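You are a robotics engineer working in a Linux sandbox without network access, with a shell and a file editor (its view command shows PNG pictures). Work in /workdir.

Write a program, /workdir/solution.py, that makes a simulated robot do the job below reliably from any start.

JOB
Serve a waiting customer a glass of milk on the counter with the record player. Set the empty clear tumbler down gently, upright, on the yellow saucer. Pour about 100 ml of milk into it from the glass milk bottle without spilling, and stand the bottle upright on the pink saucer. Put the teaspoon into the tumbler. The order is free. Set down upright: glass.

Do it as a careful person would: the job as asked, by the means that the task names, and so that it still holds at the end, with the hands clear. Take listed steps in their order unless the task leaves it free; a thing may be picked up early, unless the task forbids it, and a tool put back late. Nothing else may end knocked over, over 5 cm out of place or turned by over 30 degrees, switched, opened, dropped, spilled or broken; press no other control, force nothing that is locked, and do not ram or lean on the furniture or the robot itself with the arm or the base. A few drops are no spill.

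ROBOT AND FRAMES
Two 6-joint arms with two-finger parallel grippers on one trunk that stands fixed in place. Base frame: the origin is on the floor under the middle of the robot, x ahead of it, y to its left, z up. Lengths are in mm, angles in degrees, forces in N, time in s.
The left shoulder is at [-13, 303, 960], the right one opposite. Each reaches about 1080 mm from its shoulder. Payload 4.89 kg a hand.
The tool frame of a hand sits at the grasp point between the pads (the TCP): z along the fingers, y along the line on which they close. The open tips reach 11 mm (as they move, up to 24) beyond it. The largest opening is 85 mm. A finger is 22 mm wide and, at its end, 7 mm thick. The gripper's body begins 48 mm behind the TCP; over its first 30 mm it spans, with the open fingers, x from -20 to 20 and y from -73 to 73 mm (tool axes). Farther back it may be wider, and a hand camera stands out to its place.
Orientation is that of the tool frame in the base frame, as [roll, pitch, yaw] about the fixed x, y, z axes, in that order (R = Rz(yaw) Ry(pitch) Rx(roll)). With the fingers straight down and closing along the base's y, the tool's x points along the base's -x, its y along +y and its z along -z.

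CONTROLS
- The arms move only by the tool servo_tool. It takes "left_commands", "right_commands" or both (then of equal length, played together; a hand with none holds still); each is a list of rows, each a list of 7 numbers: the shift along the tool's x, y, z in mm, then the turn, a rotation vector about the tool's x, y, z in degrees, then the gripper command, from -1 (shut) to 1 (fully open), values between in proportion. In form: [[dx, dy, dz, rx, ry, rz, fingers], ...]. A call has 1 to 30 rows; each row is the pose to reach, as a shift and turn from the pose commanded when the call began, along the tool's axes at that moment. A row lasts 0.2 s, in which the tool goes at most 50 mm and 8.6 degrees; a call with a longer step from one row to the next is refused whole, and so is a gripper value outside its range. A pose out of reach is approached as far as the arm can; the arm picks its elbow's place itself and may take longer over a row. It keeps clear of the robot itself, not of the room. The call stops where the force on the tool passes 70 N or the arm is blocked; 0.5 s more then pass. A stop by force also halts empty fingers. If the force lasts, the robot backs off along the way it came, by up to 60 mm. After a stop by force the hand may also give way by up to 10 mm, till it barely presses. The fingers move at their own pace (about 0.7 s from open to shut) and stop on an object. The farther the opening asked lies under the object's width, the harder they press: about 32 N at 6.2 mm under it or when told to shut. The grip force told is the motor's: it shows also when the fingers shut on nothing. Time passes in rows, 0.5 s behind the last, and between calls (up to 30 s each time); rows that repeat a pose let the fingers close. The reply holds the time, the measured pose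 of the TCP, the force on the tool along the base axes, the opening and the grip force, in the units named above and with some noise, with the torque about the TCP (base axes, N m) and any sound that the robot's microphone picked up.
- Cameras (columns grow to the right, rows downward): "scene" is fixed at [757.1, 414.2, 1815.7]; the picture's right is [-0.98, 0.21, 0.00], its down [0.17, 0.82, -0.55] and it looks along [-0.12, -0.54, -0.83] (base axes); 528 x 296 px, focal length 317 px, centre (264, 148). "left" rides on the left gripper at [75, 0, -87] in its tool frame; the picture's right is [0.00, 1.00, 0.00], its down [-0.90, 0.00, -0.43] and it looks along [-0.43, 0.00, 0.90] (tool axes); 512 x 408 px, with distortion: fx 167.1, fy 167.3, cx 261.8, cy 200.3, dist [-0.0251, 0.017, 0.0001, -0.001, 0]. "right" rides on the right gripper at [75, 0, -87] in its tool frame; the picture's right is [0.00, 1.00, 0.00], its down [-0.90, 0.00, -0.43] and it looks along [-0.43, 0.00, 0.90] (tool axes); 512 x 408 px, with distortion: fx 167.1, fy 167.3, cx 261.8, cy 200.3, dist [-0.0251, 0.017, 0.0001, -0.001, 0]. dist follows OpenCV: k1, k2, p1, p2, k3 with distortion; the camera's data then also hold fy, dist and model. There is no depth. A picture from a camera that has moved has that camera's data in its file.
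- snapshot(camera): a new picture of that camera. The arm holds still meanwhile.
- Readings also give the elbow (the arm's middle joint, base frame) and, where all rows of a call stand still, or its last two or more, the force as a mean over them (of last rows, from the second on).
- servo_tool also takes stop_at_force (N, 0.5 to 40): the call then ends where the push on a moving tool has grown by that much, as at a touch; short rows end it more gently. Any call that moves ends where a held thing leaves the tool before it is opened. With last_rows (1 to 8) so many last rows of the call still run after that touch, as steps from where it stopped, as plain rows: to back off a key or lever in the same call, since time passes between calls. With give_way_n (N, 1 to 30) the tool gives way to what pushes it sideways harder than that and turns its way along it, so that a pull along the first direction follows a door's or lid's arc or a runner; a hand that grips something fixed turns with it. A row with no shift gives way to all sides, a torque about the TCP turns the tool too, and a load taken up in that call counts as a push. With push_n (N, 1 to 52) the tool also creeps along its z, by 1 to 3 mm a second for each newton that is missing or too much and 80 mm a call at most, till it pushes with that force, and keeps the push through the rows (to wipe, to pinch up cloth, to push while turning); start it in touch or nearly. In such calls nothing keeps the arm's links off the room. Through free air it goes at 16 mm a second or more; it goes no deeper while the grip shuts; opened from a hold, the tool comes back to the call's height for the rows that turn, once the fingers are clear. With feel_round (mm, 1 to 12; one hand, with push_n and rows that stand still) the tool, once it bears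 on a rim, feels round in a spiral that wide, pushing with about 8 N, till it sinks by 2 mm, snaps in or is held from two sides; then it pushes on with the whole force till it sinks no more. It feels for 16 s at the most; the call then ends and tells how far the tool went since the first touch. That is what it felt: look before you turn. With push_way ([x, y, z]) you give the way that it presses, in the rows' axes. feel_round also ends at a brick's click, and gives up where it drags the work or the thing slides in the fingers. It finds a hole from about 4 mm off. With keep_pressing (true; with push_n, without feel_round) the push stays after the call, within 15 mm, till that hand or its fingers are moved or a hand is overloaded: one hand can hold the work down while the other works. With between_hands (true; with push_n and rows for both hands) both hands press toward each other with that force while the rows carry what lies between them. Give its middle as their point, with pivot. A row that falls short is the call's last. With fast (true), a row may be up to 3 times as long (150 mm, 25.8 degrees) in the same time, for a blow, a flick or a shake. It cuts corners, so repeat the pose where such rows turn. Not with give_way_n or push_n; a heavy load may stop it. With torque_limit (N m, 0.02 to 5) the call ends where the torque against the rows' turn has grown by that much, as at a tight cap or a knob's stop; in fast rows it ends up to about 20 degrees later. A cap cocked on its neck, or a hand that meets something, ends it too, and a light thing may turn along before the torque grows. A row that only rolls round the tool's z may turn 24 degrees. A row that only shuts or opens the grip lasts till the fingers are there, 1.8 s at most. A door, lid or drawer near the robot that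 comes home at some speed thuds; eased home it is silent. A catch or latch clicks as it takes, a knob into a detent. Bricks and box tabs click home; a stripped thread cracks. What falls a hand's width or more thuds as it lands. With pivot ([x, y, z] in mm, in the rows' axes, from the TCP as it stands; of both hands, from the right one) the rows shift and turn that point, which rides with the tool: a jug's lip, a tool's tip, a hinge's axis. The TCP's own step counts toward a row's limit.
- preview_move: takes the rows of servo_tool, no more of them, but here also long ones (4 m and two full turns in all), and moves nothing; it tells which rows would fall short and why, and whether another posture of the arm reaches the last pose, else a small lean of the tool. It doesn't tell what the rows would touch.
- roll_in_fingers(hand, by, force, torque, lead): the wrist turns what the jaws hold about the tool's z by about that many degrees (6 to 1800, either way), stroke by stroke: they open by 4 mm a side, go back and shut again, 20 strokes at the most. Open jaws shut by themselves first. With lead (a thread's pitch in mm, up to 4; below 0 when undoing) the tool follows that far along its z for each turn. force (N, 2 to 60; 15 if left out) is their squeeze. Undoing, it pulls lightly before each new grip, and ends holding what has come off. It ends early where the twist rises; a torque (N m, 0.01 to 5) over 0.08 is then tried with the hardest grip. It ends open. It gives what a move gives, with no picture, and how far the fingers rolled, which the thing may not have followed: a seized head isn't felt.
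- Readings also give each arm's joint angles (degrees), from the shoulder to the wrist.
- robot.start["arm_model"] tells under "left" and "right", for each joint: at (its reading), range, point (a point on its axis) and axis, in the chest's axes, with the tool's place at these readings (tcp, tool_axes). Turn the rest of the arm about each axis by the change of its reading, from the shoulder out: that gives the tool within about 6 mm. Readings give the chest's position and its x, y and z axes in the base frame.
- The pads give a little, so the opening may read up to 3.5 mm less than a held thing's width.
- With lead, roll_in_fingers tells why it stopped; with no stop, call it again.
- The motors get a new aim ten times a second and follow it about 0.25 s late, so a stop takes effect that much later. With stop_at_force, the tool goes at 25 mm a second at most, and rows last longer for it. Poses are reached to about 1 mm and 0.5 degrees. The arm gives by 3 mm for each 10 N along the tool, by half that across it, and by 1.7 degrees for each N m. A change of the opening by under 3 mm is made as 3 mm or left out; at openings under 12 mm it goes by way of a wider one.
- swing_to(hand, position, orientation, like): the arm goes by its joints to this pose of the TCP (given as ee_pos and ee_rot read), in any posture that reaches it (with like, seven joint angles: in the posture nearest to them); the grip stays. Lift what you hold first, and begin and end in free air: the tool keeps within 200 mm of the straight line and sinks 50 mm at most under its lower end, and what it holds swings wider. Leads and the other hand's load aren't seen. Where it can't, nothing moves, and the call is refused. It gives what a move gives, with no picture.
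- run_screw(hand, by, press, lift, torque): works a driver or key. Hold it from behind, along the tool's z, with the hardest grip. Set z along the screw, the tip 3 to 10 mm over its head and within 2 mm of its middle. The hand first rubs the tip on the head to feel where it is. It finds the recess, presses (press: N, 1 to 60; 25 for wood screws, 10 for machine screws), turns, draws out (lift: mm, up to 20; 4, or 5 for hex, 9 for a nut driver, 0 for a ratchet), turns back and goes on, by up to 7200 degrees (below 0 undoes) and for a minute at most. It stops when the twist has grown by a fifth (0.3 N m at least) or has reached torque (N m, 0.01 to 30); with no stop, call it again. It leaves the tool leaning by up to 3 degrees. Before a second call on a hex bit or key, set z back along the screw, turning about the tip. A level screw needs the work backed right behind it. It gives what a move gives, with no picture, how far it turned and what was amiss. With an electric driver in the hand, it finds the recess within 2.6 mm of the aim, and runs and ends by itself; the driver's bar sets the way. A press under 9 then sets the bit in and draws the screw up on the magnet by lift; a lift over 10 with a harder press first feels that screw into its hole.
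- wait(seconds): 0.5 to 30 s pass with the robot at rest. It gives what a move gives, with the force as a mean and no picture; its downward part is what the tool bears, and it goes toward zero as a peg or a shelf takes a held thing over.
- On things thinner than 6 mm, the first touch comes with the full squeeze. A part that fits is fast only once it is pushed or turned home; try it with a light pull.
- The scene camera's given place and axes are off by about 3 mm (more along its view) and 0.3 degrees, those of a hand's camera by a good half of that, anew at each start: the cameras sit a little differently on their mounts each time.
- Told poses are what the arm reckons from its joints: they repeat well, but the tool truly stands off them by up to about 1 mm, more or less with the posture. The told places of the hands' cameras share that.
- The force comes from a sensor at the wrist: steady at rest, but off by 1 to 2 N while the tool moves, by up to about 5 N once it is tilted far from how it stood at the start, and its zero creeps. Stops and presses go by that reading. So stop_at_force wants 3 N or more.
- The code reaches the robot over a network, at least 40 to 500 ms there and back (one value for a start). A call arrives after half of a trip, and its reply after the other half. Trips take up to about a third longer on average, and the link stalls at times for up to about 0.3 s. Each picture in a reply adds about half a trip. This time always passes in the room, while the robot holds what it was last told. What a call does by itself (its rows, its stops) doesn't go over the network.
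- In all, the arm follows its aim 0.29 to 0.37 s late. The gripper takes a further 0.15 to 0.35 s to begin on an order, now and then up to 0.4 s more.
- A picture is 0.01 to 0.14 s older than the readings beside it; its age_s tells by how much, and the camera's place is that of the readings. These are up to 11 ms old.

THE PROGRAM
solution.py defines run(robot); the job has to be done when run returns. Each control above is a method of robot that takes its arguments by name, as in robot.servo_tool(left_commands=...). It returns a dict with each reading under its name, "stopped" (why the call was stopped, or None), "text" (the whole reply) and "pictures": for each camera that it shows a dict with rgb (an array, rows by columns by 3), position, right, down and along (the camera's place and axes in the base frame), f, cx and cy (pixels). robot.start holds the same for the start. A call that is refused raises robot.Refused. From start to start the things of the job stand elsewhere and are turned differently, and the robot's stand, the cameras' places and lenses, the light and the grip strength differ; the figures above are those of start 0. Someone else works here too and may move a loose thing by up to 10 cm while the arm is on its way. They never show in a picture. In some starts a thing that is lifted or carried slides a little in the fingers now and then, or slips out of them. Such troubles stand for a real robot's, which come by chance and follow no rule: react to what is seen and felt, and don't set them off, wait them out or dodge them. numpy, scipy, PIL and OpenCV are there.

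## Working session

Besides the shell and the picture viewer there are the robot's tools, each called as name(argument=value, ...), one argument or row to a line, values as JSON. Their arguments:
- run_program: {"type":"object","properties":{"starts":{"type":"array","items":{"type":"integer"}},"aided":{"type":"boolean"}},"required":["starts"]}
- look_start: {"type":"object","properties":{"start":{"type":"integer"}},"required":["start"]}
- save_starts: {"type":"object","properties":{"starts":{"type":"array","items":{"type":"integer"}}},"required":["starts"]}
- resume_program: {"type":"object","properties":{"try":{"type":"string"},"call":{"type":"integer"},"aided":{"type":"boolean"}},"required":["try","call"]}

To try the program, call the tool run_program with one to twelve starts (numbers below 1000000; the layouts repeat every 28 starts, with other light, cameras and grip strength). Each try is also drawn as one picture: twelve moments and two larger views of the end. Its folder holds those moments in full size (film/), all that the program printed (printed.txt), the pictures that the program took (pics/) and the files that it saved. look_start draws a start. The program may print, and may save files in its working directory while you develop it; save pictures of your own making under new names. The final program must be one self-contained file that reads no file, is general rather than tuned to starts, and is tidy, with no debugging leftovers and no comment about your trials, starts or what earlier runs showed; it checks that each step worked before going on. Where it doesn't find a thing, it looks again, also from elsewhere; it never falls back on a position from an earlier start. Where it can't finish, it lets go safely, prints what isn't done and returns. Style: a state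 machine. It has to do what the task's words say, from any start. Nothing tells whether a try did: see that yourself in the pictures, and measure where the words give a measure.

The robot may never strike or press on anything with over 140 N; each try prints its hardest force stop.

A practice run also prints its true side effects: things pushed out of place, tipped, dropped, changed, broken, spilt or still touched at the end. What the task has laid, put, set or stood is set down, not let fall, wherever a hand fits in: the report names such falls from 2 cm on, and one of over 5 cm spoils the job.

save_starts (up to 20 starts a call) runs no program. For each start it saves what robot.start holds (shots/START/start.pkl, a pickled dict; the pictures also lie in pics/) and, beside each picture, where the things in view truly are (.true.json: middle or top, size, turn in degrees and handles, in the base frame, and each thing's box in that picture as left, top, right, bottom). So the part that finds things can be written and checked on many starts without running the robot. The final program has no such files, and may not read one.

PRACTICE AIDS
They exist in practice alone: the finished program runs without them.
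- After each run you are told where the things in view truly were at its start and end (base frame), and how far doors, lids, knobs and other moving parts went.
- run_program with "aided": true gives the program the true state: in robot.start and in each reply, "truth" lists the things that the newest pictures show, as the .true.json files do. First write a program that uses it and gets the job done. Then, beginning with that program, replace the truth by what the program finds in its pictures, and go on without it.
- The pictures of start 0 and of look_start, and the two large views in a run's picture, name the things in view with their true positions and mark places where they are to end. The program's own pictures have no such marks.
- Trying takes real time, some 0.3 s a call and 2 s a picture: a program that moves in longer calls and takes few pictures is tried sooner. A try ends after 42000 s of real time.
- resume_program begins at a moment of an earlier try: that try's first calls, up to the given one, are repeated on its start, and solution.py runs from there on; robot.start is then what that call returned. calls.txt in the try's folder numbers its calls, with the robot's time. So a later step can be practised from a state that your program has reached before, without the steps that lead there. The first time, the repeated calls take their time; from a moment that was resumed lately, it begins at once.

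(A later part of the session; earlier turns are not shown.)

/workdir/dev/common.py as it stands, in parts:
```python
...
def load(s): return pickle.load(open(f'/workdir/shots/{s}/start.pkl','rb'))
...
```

run_program(
  starts=[0],
  aided=true,
)

```text
start 0: the program ran to its end; ended at 241 s after 175 calls; force stops 0; side effects: milk bottle is still touched; picture: runs/006_start0/film.png
truly, at the start (base frame, mm): glass middle [1003.0, -235.0, 945.0], turned -122.0 degrees; saucer middle [632.0, -45.0, 907.0], turned -163.0 degrees; milk bottle middle [776.0, -144.0, 987.0], turned -19.0 degrees; saucer middle [686.0, 123.0, 907.0], turned -108.0 degrees; teaspoon middle [612.0, -281.0, 907.0], turned 109.0 degrees
truly, at the end (base frame, mm): glass middle [632.0, -44.0, 950.0], turned -100.0 degrees; saucer middle [632.0, -45.0, 907.0], turned -163.0 degrees; milk bottle middle [686.0, 124.0, 995.0], turned -14.0 degrees; saucer middle [686.0, 123.0, 907.0], turned -108.0 degrees; teaspoon middle [612.0, -281.0, 907.0], turned 109.0 degrees; wine tap middle [885.0, 70.0, 1242.0], turned to 0.0 degrees (shut 0.0, open 55.0); ribbon print button middle [955.0, 302.0, 1017.0], slid to -0.0 (shut 0.0, open 3.0); ribbon printer middle [880.0, 350.0, 965.0], turned -90.0 degrees; ribbon printer power switch middle [953.0, 398.0, 1025.0], turned to -0.0 degrees (shut 0.0, open 50.0); printer ribbon roll middle [1025.0, 350.0, 1053.0], turned -90.0 degrees; tag pad button middle [778.0, 530.0, 932.0], slid to -0.0 (shut 0.0, open 3.0)
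truly, parts that move: record player power switch turns from 0 (shut) to 50 (open) degrees: -0 at the start, -0 to -0 on the way, -0 at the end; record platter turns from 0 (shut) to 360 (open) degrees: -0 at the start, -0 to -0 on the way, -0 at the end; record speed dial turns from 0 (shut) to 90 (open) degrees: 0 at the start, 0 to 0 on the way, 0 at the end; wine tap turns from 0 (shut) to 55 (open) degrees: 0 at the start, 0 to 0 on the way, 0 at the end; ribbon print button slides from 0 (shut) to 3 (open) mm: -0 at the start, -0 to -0 on the way, -0 at the end; ribbon printer power switch turns from 0 (shut) to 50 (open) degrees: -0 at the start, -0 to -0 on the way, -0 at the end; tag pad button slides from 0 (shut) to 3 (open) mm: -0 at the start, -0 to -0 on the way, -0 at the end
tip 59.5 [69.9 71.2 72.5] [288. 287. 288.] 0.0 0
tip 61.0 [74.8 76.1 77.4] [342. 342. 340.] 0.8 0
tip 62.5 [79.7 81.  82.3] [371. 368. 369.] 0.8 0
tip 64.0 [84.7 85.9 87.2] [311. 309. 308.] 1.2 0
tip 65.5 [89.5 90.8 92.1] [387. 389. 389.] -0.8 0
tip 67.0 [94.4 95.7 97. ] [354. 352. 354.] -0.0 0
tip 68.5 [ 99.3 100.6 101.9] [349. 348. 349.] -0.0 0
tip 70.0 [104.3 105.5 106.8] [370. 370. 371.] -0.4 0
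tip 71.5 [109.2 110.4 111.7] [355. 356. 356.] -0.4 0
tip 73.0 [114.1 115.3 116.6] [344. 346. 344.] 0.0 0
tip 74.5 [118.9 120.2 121.5] [382. 382. 383.] -0.4 0
tip 76.0 [123.9 125.2 126.5] [372. 375. 375.] -1.1 0
tip 77.5 [128.8 130.1 131.3] [323. 321. 325.] -0.8 0
tip 79.0 [133.7 135.  136.3] [315. 318. 320.] -1.9 0
tip 80.5 [138.6 139.9 141.2] [298. 295. 295.] 1.1 0
tip 82.0 [143.5 144.8 146. ] [316. 310. 304.] 4.7 23
tip 83.4 [148.4 149.7 150.9] [274. 272. 264.] 3.9 42
tip 84.4 [153.3 154.6 155.8] [273. 266. 264.] 3.6 60
tip 85.0 [158.2 159.5 160.7] [297. 294. 291.] 2.4 71
tip 85.6 [163.1 164.3] [244. 240.] 3.3 83
guess 85.7843033770329
tip 85.2 [181.6 182.9 184.2] [255. 255. 257.] -0.8 0
tip 85.8 [186.5 187.8 189.1] [251. 249. 249.] 1.1 0
tip 86.4 [191.4 192.7 193.9] [239. 240. 239.] -0.0 0
tip 87.0 [196.3 197.6 198.8] [244. 246. 242.] 0.8 0
tip 87.6 [201.2 202.4 203.7] [254. 252. 251.] 1.2 0
tip 88.2 [206.1 207.3 208.6] [180. 178. 176.] 1.6 8
tip 88.8 [210.9 212.2] [172. 167.] 3.8 21
guess 110.29806359346767
place_bottle: the bottle found nothing to stand on
Not done: the bottle isn't on the pink saucer; the teaspoon isn't in the tumbler
```

```bash
cd /workdir/dev; cat > calls.py <<'E'
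import sys,pickle,numpy as np
log=pickle.load(open(sys.argv[1],'rb')); a=int(sys.argv[2]); b=int(sys.argv[3]) if len(sys.argv)>3 else None
for i,(n,k,r) in list(enumerate(log))[a:b]:
    if n=='note': print(i,'note',k['tag'],r['state'][:3] if r and 'state' in r else ''); continue
    if n=='snapshot': print(i,'snap',k['camera']); continue
    o={x:y for x,y in k.items() if not x.endswith('commands')} if n=='servo_tool' else ''
    print(i,n[:5],len(k.get('right_commands',[])),o,r['clock'],r['right_ee_pos'],r.get('right_mean force') or r['right_force'],r['right_grip_width'],(r['stopped'] or '')[:90],[l for l in r['text'].split('\n') if 'sound' in l or 'hear' in l] or '')
E
python3 calls.py ../runs/006_start0/log.pkl -14; python3 calls.py ../runs/006_start0/log.pkl 0 | grep -n -A3 stop_at | head -12; python3 calls.py ../runs/006_start0/log.pkl 0 | grep -A2 "note.*pour"
```

```text
175 servo 20 {} 227.9 [684.8, 122.5, 1034.0] [3.6, -1.9, -1.3] 79.2  
176 note look ['put_on', 'place_bottle', 'run']
177 snap right
178 snap left
179 snap scene
180 servo 2 {} 229.4 [681.8, 122.2, 1034.8] [3.6, -1.3, -1.7] 79.2  
181 servo 4 {} 230.9 [682.1, 122.2, 1014.2] [3.0, -1.8, -1.2] 79.2  
182 wait 0  231.9 [682.1, 122.2, 1014.4] [2.98, -1.94, -1.17] 79.2  
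183 servo 22 {'stop_at_force': 4.0} 235.8 [682.2, 122.4, 995.0] [3.4, -1.7, -0.9] 79.2 stopped in row 16 (right hand): the force on the tool changed by as much as was asked; the 
184 wait 0  236.9 [681.9, 122.5, 995.1] [3.28, -1.59, -1.75] 79.2  
185 servo 10 {'stop_at_force': 4.0} 238.1 [681.9, 122.5, 995.1] [3.5, -2.2, -0.7] 79.2 stopped in row 3 (right hand): the force on the tool changed by as much as was asked; the  
186 wait 0  239.2 [682.0, 122.5, 995.4] [3.33, -2.16, -1.22] 79.2  
187 servo 10 {'stop_at_force': 4.0} 240.3 [682.1, 122.3, 995.0] [4.0, -1.9, -0.7] 79.2 stopped in row 3 (right hand): the force on the tool changed by as much as was asked; the  
188 wait 0  241.4 [682.2, 122.3, 995.3] [3.72, -1.83, -1.3] 79.2  
34:33 servo 22 {'stop_at_force': 4.0} 37.9 [631.9, -44.4, 976.4] [1.2, 0.3, 1.3] 70.4 stopped in row 17 (right hand): the force on the tool changed by as much as was asked; the 
35-34 wait 0  38.9 [632.0, -44.5, 976.5] [1.16, 0.05, 1.27] 70.4  
36-35 servo 1 {} 40.4 [632.0, -44.5, 976.5] [1.15, -0.02, 1.17] 85.2  
37-36 servo 6 {} 42.3 [587.1, -64.2, 1034.0] [1.4, -0.8, 0.8] 85.2  
--
184:183 servo 22 {'stop_at_force': 4.0} 235.8 [682.2, 122.4, 995.0] [3.4, -1.7, -0.9] 79.2 stopped in row 16 (right hand): the force on the tool changed by as much as was asked; the 
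185-184 wait 0  236.9 [681.9, 122.5, 995.1] [3.28, -1.59, -1.75] 79.2  
186:185 servo 10 {'stop_at_force': 4.0} 238.1 [681.9, 122.5, 995.1] [3.5, -2.2, -0.7] 79.2 stopped in row 3 (right hand): the force on the tool changed by as much as was asked; the  
187-186 wait 0  239.2 [682.0, 122.5, 995.4] [3.33, -2.16, -1.22] 79.2  
188:187 servo 10 {'stop_at_force': 4.0} 240.3 [682.1, 122.3, 995.0] [4.0, -1.9, -0.7] 79.2 stopped in row 3 (right hand): the force on the tool changed by as much as was asked; the  
189-188 wait 0  241.4 [682.2, 122.3, 995.3] [3.72, -1.83, -1.3] 79.2  
49 note look ['pour', 'run', 'run']
50 snap right
51 snap left
--
137 note look ['pour', 'run', 'run']
138 snap right
139 snap left
--
172 note look ['pour', 'run', 'run']
173 snap right
174 snap left
```

```bash
cd /workdir/dev; ls -la . src runs; wc -l src/*.py; cat src/10_core.py
```

```text
.:
total 11736
drwxr-xr-x 3 agent agent    4096 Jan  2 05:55 .
drwxr-xr-x 8 agent agent    4096 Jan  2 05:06 ..
-rw-r--r-- 1 agent agent 1543835 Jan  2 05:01 a.png
-rw-r--r-- 1 agent agent    1747 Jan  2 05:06 aid.py
-rw-r--r-- 1 agent agent 1192054 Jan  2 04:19 b.png
-rw-r--r-- 1 agent agent    3197 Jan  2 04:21 base.py
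-rw-r--r-- 1 agent agent     679 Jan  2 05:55 calls.py
-rw-r--r-- 1 agent agent    1050 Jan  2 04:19 common.py
-rw-r--r-- 1 agent agent    1261 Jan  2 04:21 ex1.py
-rw-r--r-- 1 agent agent    3525 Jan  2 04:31 ex2.py
-rw-r--r-- 1 agent agent     461 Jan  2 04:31 logwrap.py
-rw-r--r-- 1 agent agent 3099516 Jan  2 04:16 m0.png
-rw-r--r-- 1 agent agent 3111059 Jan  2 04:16 m1.png
-rw-r--r-- 1 agent agent 2989079 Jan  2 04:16 m2.png
-rw-r--r-- 1 agent agent     426 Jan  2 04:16 mont.py
-rw-r--r-- 1 agent agent     733 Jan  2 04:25 ortho.py
-rw-r--r-- 1 agent agent     898 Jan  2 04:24 rect.py
-rw-r--r-- 1 agent agent     881 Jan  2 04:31 show.py
drwxr-xr-x 2 agent agent    4096 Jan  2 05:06 src
-rw-r--r-- 1 agent agent     591 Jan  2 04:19 summ.py
-rw-r--r-- 1 agent agent     935 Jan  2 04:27 t_counter.py
-rw-r--r-- 1 agent agent    2464 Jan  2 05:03 t_plan.py
-rw-r--r-- 1 agent agent     563 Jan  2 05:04 t_watch.py

src:
total 68
drwxr-xr-x 2 agent agent  4096 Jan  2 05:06 .
drwxr-xr-x 3 agent agent  4096 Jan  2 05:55 ..
-rw-r--r-- 1 agent agent 16874 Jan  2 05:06 10_core.py
-rw-r--r-- 1 agent agent   910 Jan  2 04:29 15_things.py
-rw-r--r-- 1 agent agent 13083 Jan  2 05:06 30_plan.py
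-rw-r--r-- 1 agent agent  3276 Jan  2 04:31 40_drive.py
-rw-r--r-- 1 agent agent 14998 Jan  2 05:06 50_job.py
  372 src/10_core.py
   25 src/15_things.py
  272 src/30_plan.py
   77 src/40_drive.py
  340 src/50_job.py
 1086 total
"""Serve a glass of milk: tumbler to the yellow saucer, pour, bottle to the pink saucer, spoon in.

Lengths are in mm, angles in degrees, forces in N. The right arm does the work and the
left one lends its camera. The job is a state machine; see Job at the end of the file.
"""
from collections import namedtuple

import cv2
import numpy as np
from scipy.optimize import least_squares, minimize
from scipy.spatial.transform import Rotation

UP = np.array([0.0, 0.0, 1.0])
TOP = 900.0                      # height of the counter top


# ---------------------------------------------------------------- geometry

Pose = namedtuple("Pose", "p R")


def unit(v):
    v = np.asarray(v, float)
    return v / np.linalg.norm(v, axis=-1, keepdims=True)


def turn(axis, degrees):
    return Rotation.from_rotvec(unit(axis) * np.radians(degrees)).as_matrix()


def heading(degrees):
    return turn(UP, degrees)[:, 0]


def bearing(v):
    return float(np.degrees(np.arctan2(v[1], v[0])))


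def at(xy, z):
    return np.array([xy[0], xy[1], z], float)


def apart(a, b):
    """Distance seen from above."""
    return float(np.hypot(a[0] - b[0], a[1] - b[1]))


def aim(yaw, pitch, roll=0.0):
    """Tool axes with the fingers along yaw and pitched down; at roll 0 the camera hangs below."""
    return turn(UP, yaw) @ turn([0, 1, 0], 90 + pitch) @ turn(UP, roll)


def shifted(pose, by):
    return Pose(pose.p + by, pose.R)


def backed(pose, by):
    """The pose drawn back along the fingers."""
    return Pose(pose.p - by * pose.R[:, 2], pose.R)


def between(a, b, step, swing):
    """Poses after a up to b, at most step mm and swing degrees from one another."""
    spin = Rotation.from_matrix(a.R.T @ b.R).as_rotvec()
    count = max(1, np.linalg.norm(b.p - a.p) / step, np.degrees(np.linalg.norm(spin)) / swing)
    shares = np.linspace(0, 1, int(np.ceil(count)) + 1)[1:]
    turns = Rotation.from_rotvec(shares[:, None] * spin).as_matrix()
    return [Pose(a.p + (b.p - a.p) * s, a.R @ R) for s, R in zip(shares, turns)]


def along(stops, step, swing):
    return [pose for a, b in zip(stops, stops[1:]) for pose in between(a, b, step, swing)]


def ring(radius, count):
    angles = np.arange(count) * 2 * np.pi / count
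    return radius * np.stack([np.cos(angles), np.sin(angles), np.zeros(count)], -1)


def grid(xs, ys, z):
    x, y = np.meshgrid(xs, ys, indexing="ij")
    return np.stack([x, y, np.full(x.shape, float(z))], -1)


def chain(start, end, radius, count):
    """Balls (x, y, z, radius) in a row."""
    return np.column_stack([np.linspace(start, end, count), np.full(count, float(radius))])


def carry(balls, p, R):
    """Balls given in a frame, placed at one or many poses of that frame."""
    centres = np.einsum("...ij,kj->...ki", R, balls[:, :3]) + np.asarray(p)[..., None, :]
    radii = np.broadcast_to(balls[:, 3:], centres.shape[:-1] + (1,))
    return np.concatenate([centres, radii], -1)


# ---------------------------------------------------------------- the arms

SHOULDER = {"right": np.array([60.0, -420.0, 960.0]), "left": np.array([60.0, 420.0, 960.0])}
INWARD = {"right": 1.0, "left": -1.0}
UPPER_ARM, FOREARM, WRIST_ASIDE, WRIST_LINK, TOOL = 425.0, 392.2, 133.8, 100.0, 242.1
JOINT_RANGES = np.array([[-168, 168], [-93, 110], [6, 160], [-63, 270], [-168, 168], [-172, 172]])
WRIST_UNDER, WRIST_OVER = 1, -1  # the two postures: which side of a level hand the wrist is on
FULL_OPENING = 85.0


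def solve_arm(hand, p, R, posture):
    """Joint angles for tool poses, whether the arm reaches them, and balls around its links."""
    side, base, z = INWARD[hand], SHOULDER[hand], R[..., 2]
    wrist = p - TOOL * z - base
    pan = np.arctan2(wrist[..., 1], wrist[..., 0]) - np.arcsin(np.clip(
        side * WRIST_ASIDE / np.hypot(wrist[..., 0], wrist[..., 1]), -1, 1))
    out = np.stack([np.cos(pan), np.sin(pan), np.zeros_like(pan)], -1)
    inward = side * np.cross(UP, out)

    def lean(angle):
        return np.sin(angle)[..., None] * out + np.cos(angle)[..., None] * UP

    def dot(a, b):
        return (a * b).sum(-1)

    bend = posture * np.arccos(np.clip(dot(inward, z), -1, 1))
    link_angle = np.arctan2(posture * dot(z, out), posture * z[..., 2]) - np.pi / 2
    link = lean(link_angle)
    knee = wrist - WRIST_LINK * link
    far, high = dot(knee, out), knee[..., 2]
    elbow = np.arccos(np.clip((far ** 2 + high ** 2 - UPPER_ARM ** 2 - FOREARM ** 2)
                              / (2 * UPPER_ARM * FOREARM), -1, 1))
    lift = np.arctan2(far, high) - np.arctan2(FOREARM * np.sin(elbow),
                                              UPPER_ARM + FOREARM * np.cos(elbow))
    roll = side * np.arctan2(dot(np.cross(-link, R[..., 0]), z), dot(-link, R[..., 0]))
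    joints = np.degrees(np.stack([side * pan, lift, elbow, lift + elbow - link_angle + np.pi / 2,
                                  bend, roll], -1))
    joints[..., 3] = (joints[..., 3] + 76) % 360 - 76
    reached = ((joints > JOINT_RANGES[:, 0]) & (joints < JOINT_RANGES[:, 1])).all(-1)
    reached &= np.abs(np.sin(bend)) > 0.35

    upper, lower = UPPER_ARM * lean(lift), FOREARM * lean(lift + elbow)
    parts = [(upper * s + 138 * inward, 60) for s in (0.4, 0.6, 0.8, 1.0)]
    parts += [(upper + s * inward, 64) for s in (0, 70)]
    parts += [(upper + lower * s + 7 * inward, 44) for s in np.linspace(0.15, 1, 9)]
    parts += [(upper + lower + s * inward, 44) for s in (-25, 45, 90)]
    parts += [(knee + s * link, 44) for s in (-30, 10, 55)]
    balls = np.stack([np.concatenate([base + centre, np.full(pan.shape + (1,), float(radius))], -1)
                      for centre, radius in parts], -2)
    return joints, reached, balls


def finger_tips(opening):
    """How far the finger tips reach beyond the TCP; they advance on their links as they shut."""
    return np.sqrt(57.2 ** 2 - (opening / 2 - 5.5) ** 2) - 32.7


def hand_balls(opening):
    """Balls around the gripper, in the tool frame; the camera's two come last."""
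    half, tip = opening / 2, finger_tips(opening)
    parts = [chain([0, 0, -282], [0, 0, -128], 42, 6), chain([0, -22, -100], [0, 22, -100], 26, 3),
             chain([0, -22, -68], [0, 22, -68], 20, 3), chain([-42, -8, -105], [-42, 8, -105], 20, 2)]
    for s in (-1, 1):
        parts += [chain([0, s * (42 + half / 5), tip - 92], [0, s * (half + 16), tip - 66], 16, 2),
                  chain([0, s * 28, -62], [0, s * (half + 6), tip - 48], 19, 2)]
        for x in (-6, 6):
            parts += [chain([x, s * (half + 23), tip - 52], [x, s * (half + 8), tip - 35], 9, 3),
                      chain([x, s * (half + 3.5), tip - 24], [x, s * (half + 3.5), tip - 5], 5.5, 3)]
    return np.vstack(parts + [[[55, 0, -116, 12], [83, 0, -104, 23]]])


# ---------------------------------------------------------------- pictures

class View:
    """A picture with its camera, and how far each pixel sees before a known blocker."""

    def __init__(self, picture, blockers):
        self.rgb = np.asarray(picture["rgb"], np.float32)
        self.eye = np.array(picture["position"], float)
        self.axes = np.array([picture["right"], picture["down"], picture["along"]], float)
        self.focal = np.array([picture["f"], picture.get("fy", picture["f"])], float)
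        self.centre = np.array([picture["cx"], picture["cy"]], float) - 0.5
        self.dist = np.array(picture.get("dist", np.zeros(5)), float)
        self.free = self.sight(blockers)
        self.cache = {}

    def rays(self, pixels):
        flat = ((np.reshape(pixels, (-1, 1, 2)) - self.centre) / self.focal).astype(float)
        flat = cv2.undistortPoints(flat, np.eye(3), self.dist)[:, 0]
        return unit(np.column_stack([flat, np.ones(len(flat))]) @ self.axes)

    def sight(self, blockers):
        rows, columns = self.rgb.shape[:2]
        pixels = grid(np.arange(1.5, columns, 4), np.arange(1.5, rows, 4), 0)[..., :2]
        offsets = blockers[:, :3] - self.eye
        ahead = self.rays(pixels) @ offsets.T
        hit = (ahead > 0) & ((offsets ** 2).sum(1) - ahead ** 2 < blockers[:, 3] ** 2)
        free = np.where(hit, ahead, 1e4).min(1).reshape(pixels.shape[:2]).T.astype(np.float32)
        free = cv2.erode(free, np.ones((3, 3)))
        return cv2.resize(free, (columns, rows), interpolation=cv2.INTER_NEAREST)

    def project(self, points):
        local = (points - self.eye) @ self.axes.T
        flat = np.clip(local[..., :2] / np.maximum(local[..., 2:], 1e-3), -3, 3)
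        x, y = flat[..., 0], flat[..., 1]
        k1, k2, p1, p2, k3 = self.dist
        r = x * x + y * y
        gain = 1 + r * (k1 + r * (k2 + r * k3))
        bent = np.stack([x * gain + 2 * p1 * x * y + p2 * (r + 2 * x * x),
                         y * gain + 2 * p2 * x * y + p1 * (r + 2 * y * y)], -1)
        return bent * self.focal + self.centre

    def sees(self, points, pixels=None):
        pixels = self.project(points) if pixels is None else pixels
        return np.linalg.norm(points - self.eye, axis=-1) < sample(self.free, pixels, cv2.INTER_NEAREST)

    def read(self, image, points):
        """The image's values where the points appear, and which of them are in plain sight."""
        pixels = self.project(points)
        return sample(image, pixels), self.sees(points, pixels)


def sample(image, pixels, way=cv2.INTER_LINEAR):
    flat = np.reshape(pixels, (-1, 2)).astype(np.float32)
    padded = np.pad(flat, ((0, -len(flat) % 1024), (0, 0))).reshape(-1, 1024, 2)
    values = cv2.remap(image, padded, None, way).reshape((-1,) + image.shape[2:])
    return values[:len(flat)].reshape(np.shape(pixels)[:-1] + image.shape[2:])


def blur(image, sigma):
    return cv2.GaussianBlur(image, (0, 0), sigma)


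# ---------------------------------------------------------------- the counter

# The counter's own frame: x from its front edge to the wall, y to the left of the tap's middle.
DEPTH, RIGHT_END = 615.0, -905.0
PLAYER = [140, 490, -830, -410, TOP, 961]            # boxes: from and to in x, y and z
TRAY = [195, 375, -80, 80, TOP, 921]
FIXED_BOXES = np.array([
    PLAYER,
    [145, 182, -450, -420, TOP, 990],                # power switch
    [115, 490, -830, -705, TOP, 1035],               # tone arm and speed dial
    [190, 378, -95, 95, TOP, 923],                   # drip tray with its feet
    [272, 415, -12, 12, 1095, 1168],                 # spout
    [350, DEPTH, 185, 350, TOP, 1080],               # ribbon machine
    [80, DEPTH, 225, 2000, TOP, 965],                # its table, and the things beyond
    [DEPTH - 25, 2000, -2000, 2000, 0, 3000],        # back wall with its rail
    [-150, 2000, -2000, RIGHT_END + 90, 1030, 1400],  # towel rail
    [-250, 2000, -2000, RIGHT_END, 0, 3000],         # side wall
    [335, 2000, -2000, 2000, 1355, 3000],            # shelf
], float)
FIXED_POSTS = np.array([                             # upright cylinders: x, y, radius, from and to in z
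    [320, -580, 152, TOP, 977],                      # platter
    [415, 0, 38, TOP, 1202],                         # tap
    [325, 0, 16, 1150, 1300],                        # its handle
], float)
SLAB = np.array([[0, DEPTH, RIGHT_END, 2000, 0, TOP]], float)


def within(points, box, margin=0.0):
    x, y = points[..., 0], points[..., 1]
    return ((x > box[0] - margin) & (x < box[1] + margin)
            & (y > box[2] - margin) & (y < box[3] + margin))


def box_gaps(balls, boxes):
    middles, halves = (boxes[:, ::2] + boxes[:, 1::2]) / 2, (boxes[:, 1::2] - boxes[:, ::2]) / 2
    over = np.abs(balls[..., None, :3] - middles) - halves
    gaps = np.linalg.norm(np.maximum(over, 0), axis=-1) + np.minimum(over.max(-1), 0)
    return gaps.min(-1) - balls[..., 3]


def post_gaps(balls, posts):
    aside = np.linalg.norm(balls[..., None, :2] - posts[:, :2], axis=-1) - posts[:, 2]
    over = np.maximum(balls[..., None, 2] - posts[:, 4], posts[:, 3] - balls[..., None, 2])
    gaps = np.hypot(np.maximum(aside, 0), np.maximum(over, 0)) + np.minimum(np.maximum(aside, over), 0)
    return gaps.min(-1) - balls[..., 3]


class Counter:
    """Where the counter stands in the base frame."""

    def __init__(self, x, y, yaw):
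        self.origin, self.yaw, self.R = np.array([x, y, 0.0]), yaw, turn(UP, yaw)

    def to_base(self, points):
        return np.asarray(points, float) @ self.R.T + self.origin

    def to_own(self, points):
        return (np.asarray(points, float) - self.origin) @ self.R

    def gaps(self, balls):
        """Room between each ball and the furniture."""
        own = np.concatenate([self.to_own(balls[..., :3]), balls[..., 3:]], -1)
        return np.minimum(box_gaps(own, np.vstack([FIXED_BOXES, SLAB])), post_gaps(own, FIXED_POSTS))

    def bare(self, points, margin):
        """Which points lie over free counter top, a margin from all that is fixed on it."""
        own = self.to_own(points)
        balls = np.concatenate([own[..., :2], np.broadcast_to([TOP + 5, 0], own[..., :2].shape)], -1)
        room = np.minimum(box_gaps(balls, FIXED_BOXES), post_gaps(balls, FIXED_POSTS))
        return (room > margin) & (own[..., 0] > margin)

    def blockers(self):
        """Balls that stand for the tap in pictures."""
        return carry(np.vstack([chain([415, 0, 930], [415, 0, 1175], 42, 9),
                                chain([325, 0, 1160], [325, 0, 1290], 15, 8),
                                chain([285, 0, 1105], [290, 0, 1150], 14, 3),
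                                chain([300, 0, 1152], [380, 0, 1152], 14, 5)]), self.origin, self.R)


def yellowness(view):
    """+1 where the picture has the counter's yellow, -1 where it has not."""
    if "yellowness" not in view.cache:
        red, green, blue = cv2.split(blur(view.rgb, 0.7))
        tint = (green - blue) / (red + green + blue + 60)
        view.cache["yellowness"] = np.clip((tint - 0.085) / 0.03, -1, 1)
    return view.cache["yellowness"]


def counter_pattern(step):
    """Levels of points on and about the counter, each with +1 (yellow), -1 (not so) or 0."""
    xs, ys = np.arange(-80 + step / 2, 540, step), np.arange(-800 + step / 2, 200, step)
    flat = grid(xs, ys, TOP)
    front = within(flat, [0, 80, -800, 200]) * 1.0 - within(flat, [-80, 0, -800, 200])
    beside = within(flat, [80, 540, -370, -80]) * 0.5 + within(flat, [195, 375, 80, 160]) * 0.5
    return [(flat, front + beside), (grid(xs, ys, TRAY[5]), within(flat, TRAY) * -1.5),
            (grid(xs, ys, PLAYER[5]), within(flat, PLAYER) * -0.5)]


def find_counter(views):
    """The counter's place, from its front edge, the record player and the drip tray; or None."""
    def seen(points):
        readings = [view.read(yellowness(view), points) for view in views]
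        total = sum(np.where(visible, value, 0) for value, visible in readings)
        return (total / np.maximum(sum(visible for _, visible in readings), 1)).astype(np.float32)

    step, best = 20.0, (-np.inf,)
    pattern = counter_pattern(step)
    xs, ys = np.arange(200, 1500, step), np.arange(-1500, 1000, step)
    for yaw in np.arange(-90, 90.1, 3):
        R = turn(UP, yaw)
        fit = sum(cv2.matchTemplate(seen(grid(xs, ys, points[0, 0, 2]) @ R.T),
                                    weights.astype(np.float32), cv2.TM_CCORR)
                  for points, weights in pattern)
        i, j = np.unravel_index(fit.argmax(), fit.shape)
        origin = R @ at([xs[i], ys[j]] - pattern[0][0][0, 0, :2], 0)
        best = max(best, (fit[i, j], origin[0], origin[1], yaw))
    if best[0] < 0.55 * sum(np.abs(weights).sum() for _, weights in pattern):
        return None

    points, weights = counter_outline()

    def misfit(place):
        return -seen(Counter(place[0], place[1], place[2] / 8).to_base(points)) @ weights

    start = np.array(best[1:]) * [1, 1, 8]
    place = minimize(misfit, start, method="Nelder-Mead", options={
        "initial_simplex": np.vstack([start, start + 12 * np.eye(3)]), "xatol": 0.3, "fatol": 0.3}).x
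    return Counter(place[0], place[1], place[2] / 8)


def counter_outline():
    """Points just to both sides of the edges where the counter's yellow ends, with their signs."""
    edges = [([0, -800, TOP], [0, 400, TOP], [1, 0, 0], 60),
             ([PLAYER[0], -780, TOP], [PLAYER[0], PLAYER[3] - 20, TOP], [-1, 0, 0], 10),
             ([TRAY[0], -60, TOP + 10], [TRAY[0], 60, TOP + 10], [-1, 0, 0], 10),
             ([PLAYER[0] + 20, PLAYER[3], TOP], [PLAYER[1] - 20, PLAYER[3], TOP], [0, 1, 0], 20),
             ([220, TRAY[2], TOP + 10], [350, TRAY[2], TOP + 10], [0, -1, 0], 15),
             ([220, TRAY[3], TOP + 10], [350, TRAY[3], TOP + 10], [0, 1, 0], 15)]
    offsets = np.arange(-22.5, 23, 3)
    points = [np.linspace(a, b, count)[:, None] + offsets[:, None] * outward
              for a, b, outward, count in edges]
    points = np.concatenate(points)
    return points.reshape(-1, 3), np.tile(np.sign(offsets) * (1 - np.abs(offsets) / 30), len(points))ls: cannot access 'runs': No such file or directory
```

```bash
cd /workdir/dev; cat src/15_things.py src/30_plan.py
```

```text
# ---------------------------------------------------------------- the things

# A thing is a Pose. Standing things have their origin under their axis; the spoon has it
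# at the tip of the bowl, with z along the handle.
GLASS_HEIGHT, GLASS_FLOOR, BOTTLE_HEIGHT = 90.0, 7.0, 175.0
PROFILES = {"glass": [(0, 30.5), (GLASS_HEIGHT, 35.5)],              # (height, outer radius)
            "bottle": [(0, 39.0), (115, 39.0), (160, 25.5), (BOTTLE_HEIGHT, 25.5)]}
SAUCERS = ("yellow saucer", "pink saucer")
SAUCER_RADIUS, SAUCER_HEIGHT, SAUCER_FLOOR = 60.0, 14.0, 5.0
SPOON_LENGTH = 140.0


def radius_of(name, heights):
    return np.interp(heights, *zip(*PROFILES[name]))


def standing(xy, z=TOP):
    return Pose(at(xy, z), np.eye(3))


def lying(middle, yaw):
    """A spoon on the counter, its handle pointing along yaw."""
    return Pose(at(middle, TOP + 6) - SPOON_LENGTH / 2 * heading(yaw), aim(yaw, 0))


# ---------------------------------------------------------------- planning

Grasp = namedtuple("Grasp", "pose posture opening standoff")
Load = namedtuple("Load", "name p R")    # a held thing's own frame, in the tool frame
WANTED_ROOM = 22.0                       # routes keep this much room where they can
LEAST_ROOM = 4.0
SPOON_OPENING = 28.0


def body_of(name):
    """Balls around a thing that can be carried, in its own frame."""
    if name == "spoon":
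        return np.vstack([chain([0, 0, 15], [0, 0, 32], 15, 2), chain([0, 0, 55], [0, 0, 132], 8, 7)])
    (_, foot), (height, lip) = PROFILES[name][0], PROFILES[name][-1]
    heights = np.arange(foot, height - lip + 10, 18)
    core = np.column_stack([0 * heights, 0 * heights, heights, radius_of(name, heights)])
    edges = np.vstack([ring(foot - 5, 10) + 6 * UP, ring(lip - 5, 10) + (height - 6) * UP])
    return np.vstack([core, np.column_stack([edges, np.full(len(edges), 6.0)])])


def posts_of(name, thing):
    """Upright cylinders around a thing where it stands or lies."""
    if name == "spoon":
        return [[*(thing.p + s * thing.R[:, 2])[:2], 20, TOP, TOP + 15] for s in (18, 52, 86, 120)]
    x, y, z = thing.p
    if name in SAUCERS:
        return [[x, y, SAUCER_RADIUS, TOP, TOP + SAUCER_HEIGHT]]
    if name == "glass":
        return [[x, y, 36, z, z + GLASS_HEIGHT]]
    return [[x, y, 40, z, z + 128], [x, y, 35, z, z + 150], [x, y, 28, z, z + BOTTLE_HEIGHT]]


def holding(name, thing, pose):
    return Load(name, pose.R.T @ (thing.p - pose.p), pose.R.T @ thing.R)


def tool_for(load, thing):
    """The tool pose that puts the held thing at a given pose."""
    R = thing.R @ load.R.T
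    return Pose(thing.p - R @ load.p, R)


def thing_at(load, pose):
    return Pose(pose.p + pose.R @ load.p, pose.R @ load.R)


class Space:
    """The room that one arm has, with a given opening and load, among the furniture and things."""

    def __init__(self, counter, things, hand, posture, opening, load=None):
        self.counter, self.things, self.hand, self.posture = counter, things, hand, posture
        self.opening, self.load = opening, load
        self.tool = hand_balls(opening)
        if load:
            self.tool = np.vstack([self.tool, carry(body_of(load.name), load.p, load.R)])
        posts = [post for name, thing in things.items() for post in posts_of(name, thing)]
        self.posts = np.array(posts + [[0, 0, 0, 0, 0]], float)

    def without(self, *names, load=None):
        """The same space with some things, which are about to be touched, left out."""
        things = {name: thing for name, thing in self.things.items() if name not in names}
        return Space(self.counter, things, self.hand, self.posture, self.opening, load)

    def room(self, poses):
        """The least gap at each pose; far below zero where the arm doesn't reach."""
        p, R = np.array([pose.p for pose in poses]), np.array([pose.R for pose in poses])
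        _, reached, arm = solve_arm(self.hand, p, R, self.posture)
        room = np.full(len(poses), -1e3)
        if reached.any():
            balls = np.concatenate([arm[reached], carry(self.tool, p[reached], R[reached])], -2)
            room[reached] = np.minimum(self.counter.gaps(balls), post_gaps(balls, self.posts)).min(-1)
        return room

    def least(self, *stops):
        """The least gap on straight ways through some poses."""
        return self.room([stops[0]] + along(stops, 15, 5)).min()

    def inward(self, pose):
        return unit((SHOULDER[self.hand] - pose.p) * [1, 1, 0])

    def route(self, start, goal):
        """The stops of a short way with enough room, without the start; None if there is none."""
        start_room, goal_room = self.room([start, goal])
        if goal_room < LEAST_ROOM - 2:
            return None

        def slack(a, b):
            poses = between(a, b, 15, 5)
            places = np.array([pose.p for pose in poses])
            needed = np.minimum(start_room + 0.1 * np.linalg.norm(places - start.p, axis=1),
                                goal_room + 0.1 * np.linalg.norm(places - goal.p, axis=1))
            return (self.room(poses) - np.minimum(needed - 2, WANTED_ROOM)).min()

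        def exits(pose):
            ways = [UP * 0] + [self.inward(pose) * d for d in (60, 150, 280)]
            ways += [-unit(pose.R[:, 2] * [1, 1, 0] + 1e-6) * d for d in (70, 150)]
            stops = [shifted(pose, way + UP * h) for way in ways for h in (0, 50, 110, 180)]
            return [(stop, slack(pose, stop) if i else 0.0) for i, stop in enumerate(stops)]

        def length(option):
            stops = [start, option[0][0], option[1][0], goal]
            return sum(np.linalg.norm(b.p - a.p) for a, b in zip(stops, stops[1:]))

        if slack(start, goal) >= 0:
            return [goal]
        best_slack, best = -0.6 * WANTED_ROOM, None
        arrivals = exits(goal)
        for (a, leaving), (b, arriving) in sorted(((a, b) for a in exits(start) for b in arrivals), key=length):
            if min(leaving, arriving) > best_slack:
                spare = min(leaving, arriving, slack(a, b))
                if spare > best_slack and self.least(start, a, b, goal) > min(start_room, LEAST_ROOM) - 2:
                    best_slack, best = spare, [a, b, goal]
                if best_slack >= 0:
                    break
        return best


def ranked(options):
    """Of (room, cost, option) triples the options with enough room, the best first."""
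    usable = [(min(room, WANTED_ROOM) - cost, i, option)
              for i, (room, cost, option) in enumerate(options) if room >= LEAST_ROOM]
    return [option for _, _, option in sorted(usable, reverse=True)]


def yaws_toward(point, spread=60):
    """Tool yaws for reaching a point with the right arm, each with a cost for how awkward it is."""
    straight = bearing(point - SHOULDER["right"])
    return [(straight + off, abs(off + 8) / 12) for off in np.arange(-spread, spread + 1, 5)]


def lifted(pose, by=28.0):
    """The pose raised, and drawn in a little so that a stretched arm can follow."""
    return shifted(pose, by * (UP + 0.3 * unit((SHOULDER["right"] - pose.p) * [1, 1, 0])))


def grasps_on(name, counter, things, posture, opening, standoff, choices, least=LEAST_ROOM):
    """Ranked grasps on a standing thing; choices are (pitch, height, short of the axis, cost)."""
    space = Space(counter, things, "right", posture, opening).without(name)
    foot, options = things[name].p, []
    for yaw, awkward in yaws_toward(foot):
        for pitch, height, short, cost in choices:
            R = aim(yaw, pitch, 0 if posture == WRIST_UNDER else 180)
            pose = Pose(foot + height * UP - short * heading(yaw), R)
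            room = space.least(backed(pose, standoff), pose, lifted(pose))
            if room >= least:
                options.append((room, awkward + cost, Grasp(pose, posture, opening, standoff)))
    return ranked(options)


def glass_grasps(counter, things, least=LEAST_ROOM):
    choices = [(pitch, 71, 0, abs(pitch - 50) / 10) for pitch in (35, 43, 50, 60, 72)]
    return grasps_on("glass", counter, things, WRIST_UNDER, FULL_OPENING, 80, choices, least)


def body_grasps(counter, things, least=LEAST_ROOM):
    """Level grasps round the bottle's body, fit for pouring."""
    choices = [(10, 88, 3, 0), (0, 88, 2, 1), (0, 100, 2, 2), (10, 100, 3, 1), (18, 102, 4, 3)]
    return grasps_on("bottle", counter, things, WRIST_OVER, FULL_OPENING, 70, choices, least)


def neck_grasps(counter, things):
    """Grasps by the neck, which reach farther and over other things, fit only for carrying."""
    choices = [(pitch, 164, short, abs(pitch - 35) / 10 + short / 2)
               for pitch in (15, 25, 35, 45) for short in (-2, 4, 9)]
    return (grasps_on("bottle", counter, things, WRIST_UNDER, 74.0, 60, choices, WANTED_ROOM / 2)
            or grasps_on("bottle", counter, things, WRIST_UNDER, 61.0, 60, choices))


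def spoon_grasps(counter, things):
    """Ranked grasps from above near the handle's end, with the bowl on the camera's side."""
    space = Space(counter, things, "right", WRIST_UNDER, SPOON_OPENING).without("spoon")
    spoon, options = things["spoon"], []
    for from_end in (16, 22, 30):
        place = at(spoon.p + (SPOON_LENGTH - from_end) * spoon.R[:, 2], TOP + finger_tips(SPOON_OPENING))
        for twist in (0, -5, 5, -10, 10, -15, 15):
            pose = Pose(place, aim(bearing(spoon.R[:, 2]) + twist, 90))
            room = space.least(backed(pose, 80), backed(pose, 12))
            options.append((room, abs(twist) / 2 + (from_end - 16) / 2,
                            Grasp(pose, WRIST_UNDER, SPOON_OPENING, 80)))
    return ranked(options)


def set_downs(space, pose, foot, support):
    """Ranked tool poses that stand the load upright with its foot at a point on a support."""
    load, options = space.load, []
    held = thing_at(load, pose)
    upright = Rotation.align_vectors([UP], [held.R[:, 2]])[0].as_matrix() @ held.R
    facing = bearing((upright @ load.R.T)[:, 2])
    empty = Space(space.counter, space.things, "right", space.posture, FULL_OPENING)
    for yaw, awkward in yaws_toward(foot):
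        goal = tool_for(load, Pose(foot, turn(UP, yaw - facing) @ upright))
        room = min(empty.least(backed(goal, 80), goal),
                   space.without(support, load=load).least(shifted(goal, 30 * UP), shifted(goal, 45 * UP)))
        options.append((room, awkward, goal))
    return ranked(options)


Pour = namedtuple("Pour", "yaw side")    # the way the fingers point; +1 tips to their left, -1 right
POUR_TILTS = np.arange(0, 106, 5.0)


def pour_pose(load, glass, pour, tilt):
    """The tool pose with the bottle tilted and its lip just over the glass's near side."""
    way = heading(pour.yaw + 90 * pour.side)
    forward = unit(load.R[2] * [1, 1, 0])
    upright = turn(UP, pour.yaw - bearing(forward))
    R = turn(np.cross(UP, way), tilt) @ upright
    lip = BOTTLE_HEIGHT * UP + radius_of("bottle", BOTTLE_HEIGHT) * (upright.T @ way)
    short = np.interp(tilt, [0, 35, 55, 70], [70, 38, 19, 12])
    above = np.interp(tilt, [0, 35, 55, 70, 85], [125, 70, 33, 19, 14])
    return tool_for(load, Pose(glass.p + (GLASS_HEIGHT + above) * UP - short * way - R @ lip, R))


def pours(space, glass):
    """Ranked ways to tip the held bottle over the glass."""
    others, arm_only = space.without("glass", load=space.load), space.without()
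    options = []
    for yaw, awkward in yaws_toward(glass.p):
        for side in (1, -1):
            poses = [pour_pose(space.load, glass, Pour(yaw, side), tilt) for tilt in POUR_TILTS]
            room = min(others.room(poses).min(), arm_only.room(poses).min())
            options.append((room, awkward + (side < 0), Pour(yaw, side)))
    return ranked(options)


def level_viewpoints(space, glass, pour):
    """Ranked poses with the bottle upright, from which the camera sees the glass beside it."""
    upright, options = pour_pose(space.load, glass, pour, 0), []
    for back in (100, 130, 70):
        for aside in (35, 55):
            for rise in (-10, 10, 40, 70):
                pose = shifted(upright, rise * UP - back * heading(pour.yaw)
                               - aside * heading(pour.yaw + 90 * pour.side))
                options.append((space.least(pose, upright), (rise + abs(back - 100) + aside) / 8, pose))
    return ranked(options)


def spoon_insertions(space, glass):
    """Ranked tool poses that stand the held spoon, leaning, on the bottom of the glass."""
    options = []
    empty = Space(space.counter, space.things, "right", space.posture, 30.0)
    for yaw, awkward in yaws_toward(glass.p):
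        for lean in (20, 25, 30):
            R = aim(yaw, lean)
            tip = glass.p + GLASS_FLOOR * UP - 0.6 * lean * heading(yaw)
            goal = Pose(tip - R @ space.load.p, R)
            room = empty.least(backed(goal, 60), goal, shifted(goal, 110 * UP))
            options.append((room + 6, awkward + abs(lean - 22) / 3, goal))
    return ranked(options)


def free_air(counter, posture):
    """A pose well clear of the furniture, where the right wrist may change its posture."""
    yaw = bearing(counter.to_base([415, 0, 0]) - SHOULDER["right"])
    R = aim(yaw - 20, 40) if posture == WRIST_UNDER else aim(yaw - 20, 15, 180)
    wrist = SHOULDER["right"] + 370 * heading(yaw - 8) + (350 if posture == WRIST_UNDER else 290) * UP
    return Pose(wrist + TOOL * R[:, 2], R)


def survey_poses(counter):
    """Poses above all loose things from which the right camera sees the free part of the counter."""
    return [Pose(counter.to_base([x, y, z]), aim(counter.yaw + yaw, pitch))
            for x, y, z, yaw, pitch in [(60, -400, 1190, 10, 68), (265, -330, 1160, 12, 55),
                                        (255, -150, 1160, -5, 55), (70, -90, 1190, 15, 68)]]


def unwound(pose):
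    """The upright hand at the same place, turned to the middle of the wrist's range."""
    roll = solve_arm("right", *pose, WRIST_UNDER)[0][5]
    return Pose(pose.p, turn(UP, roll) @ pose.R)
```

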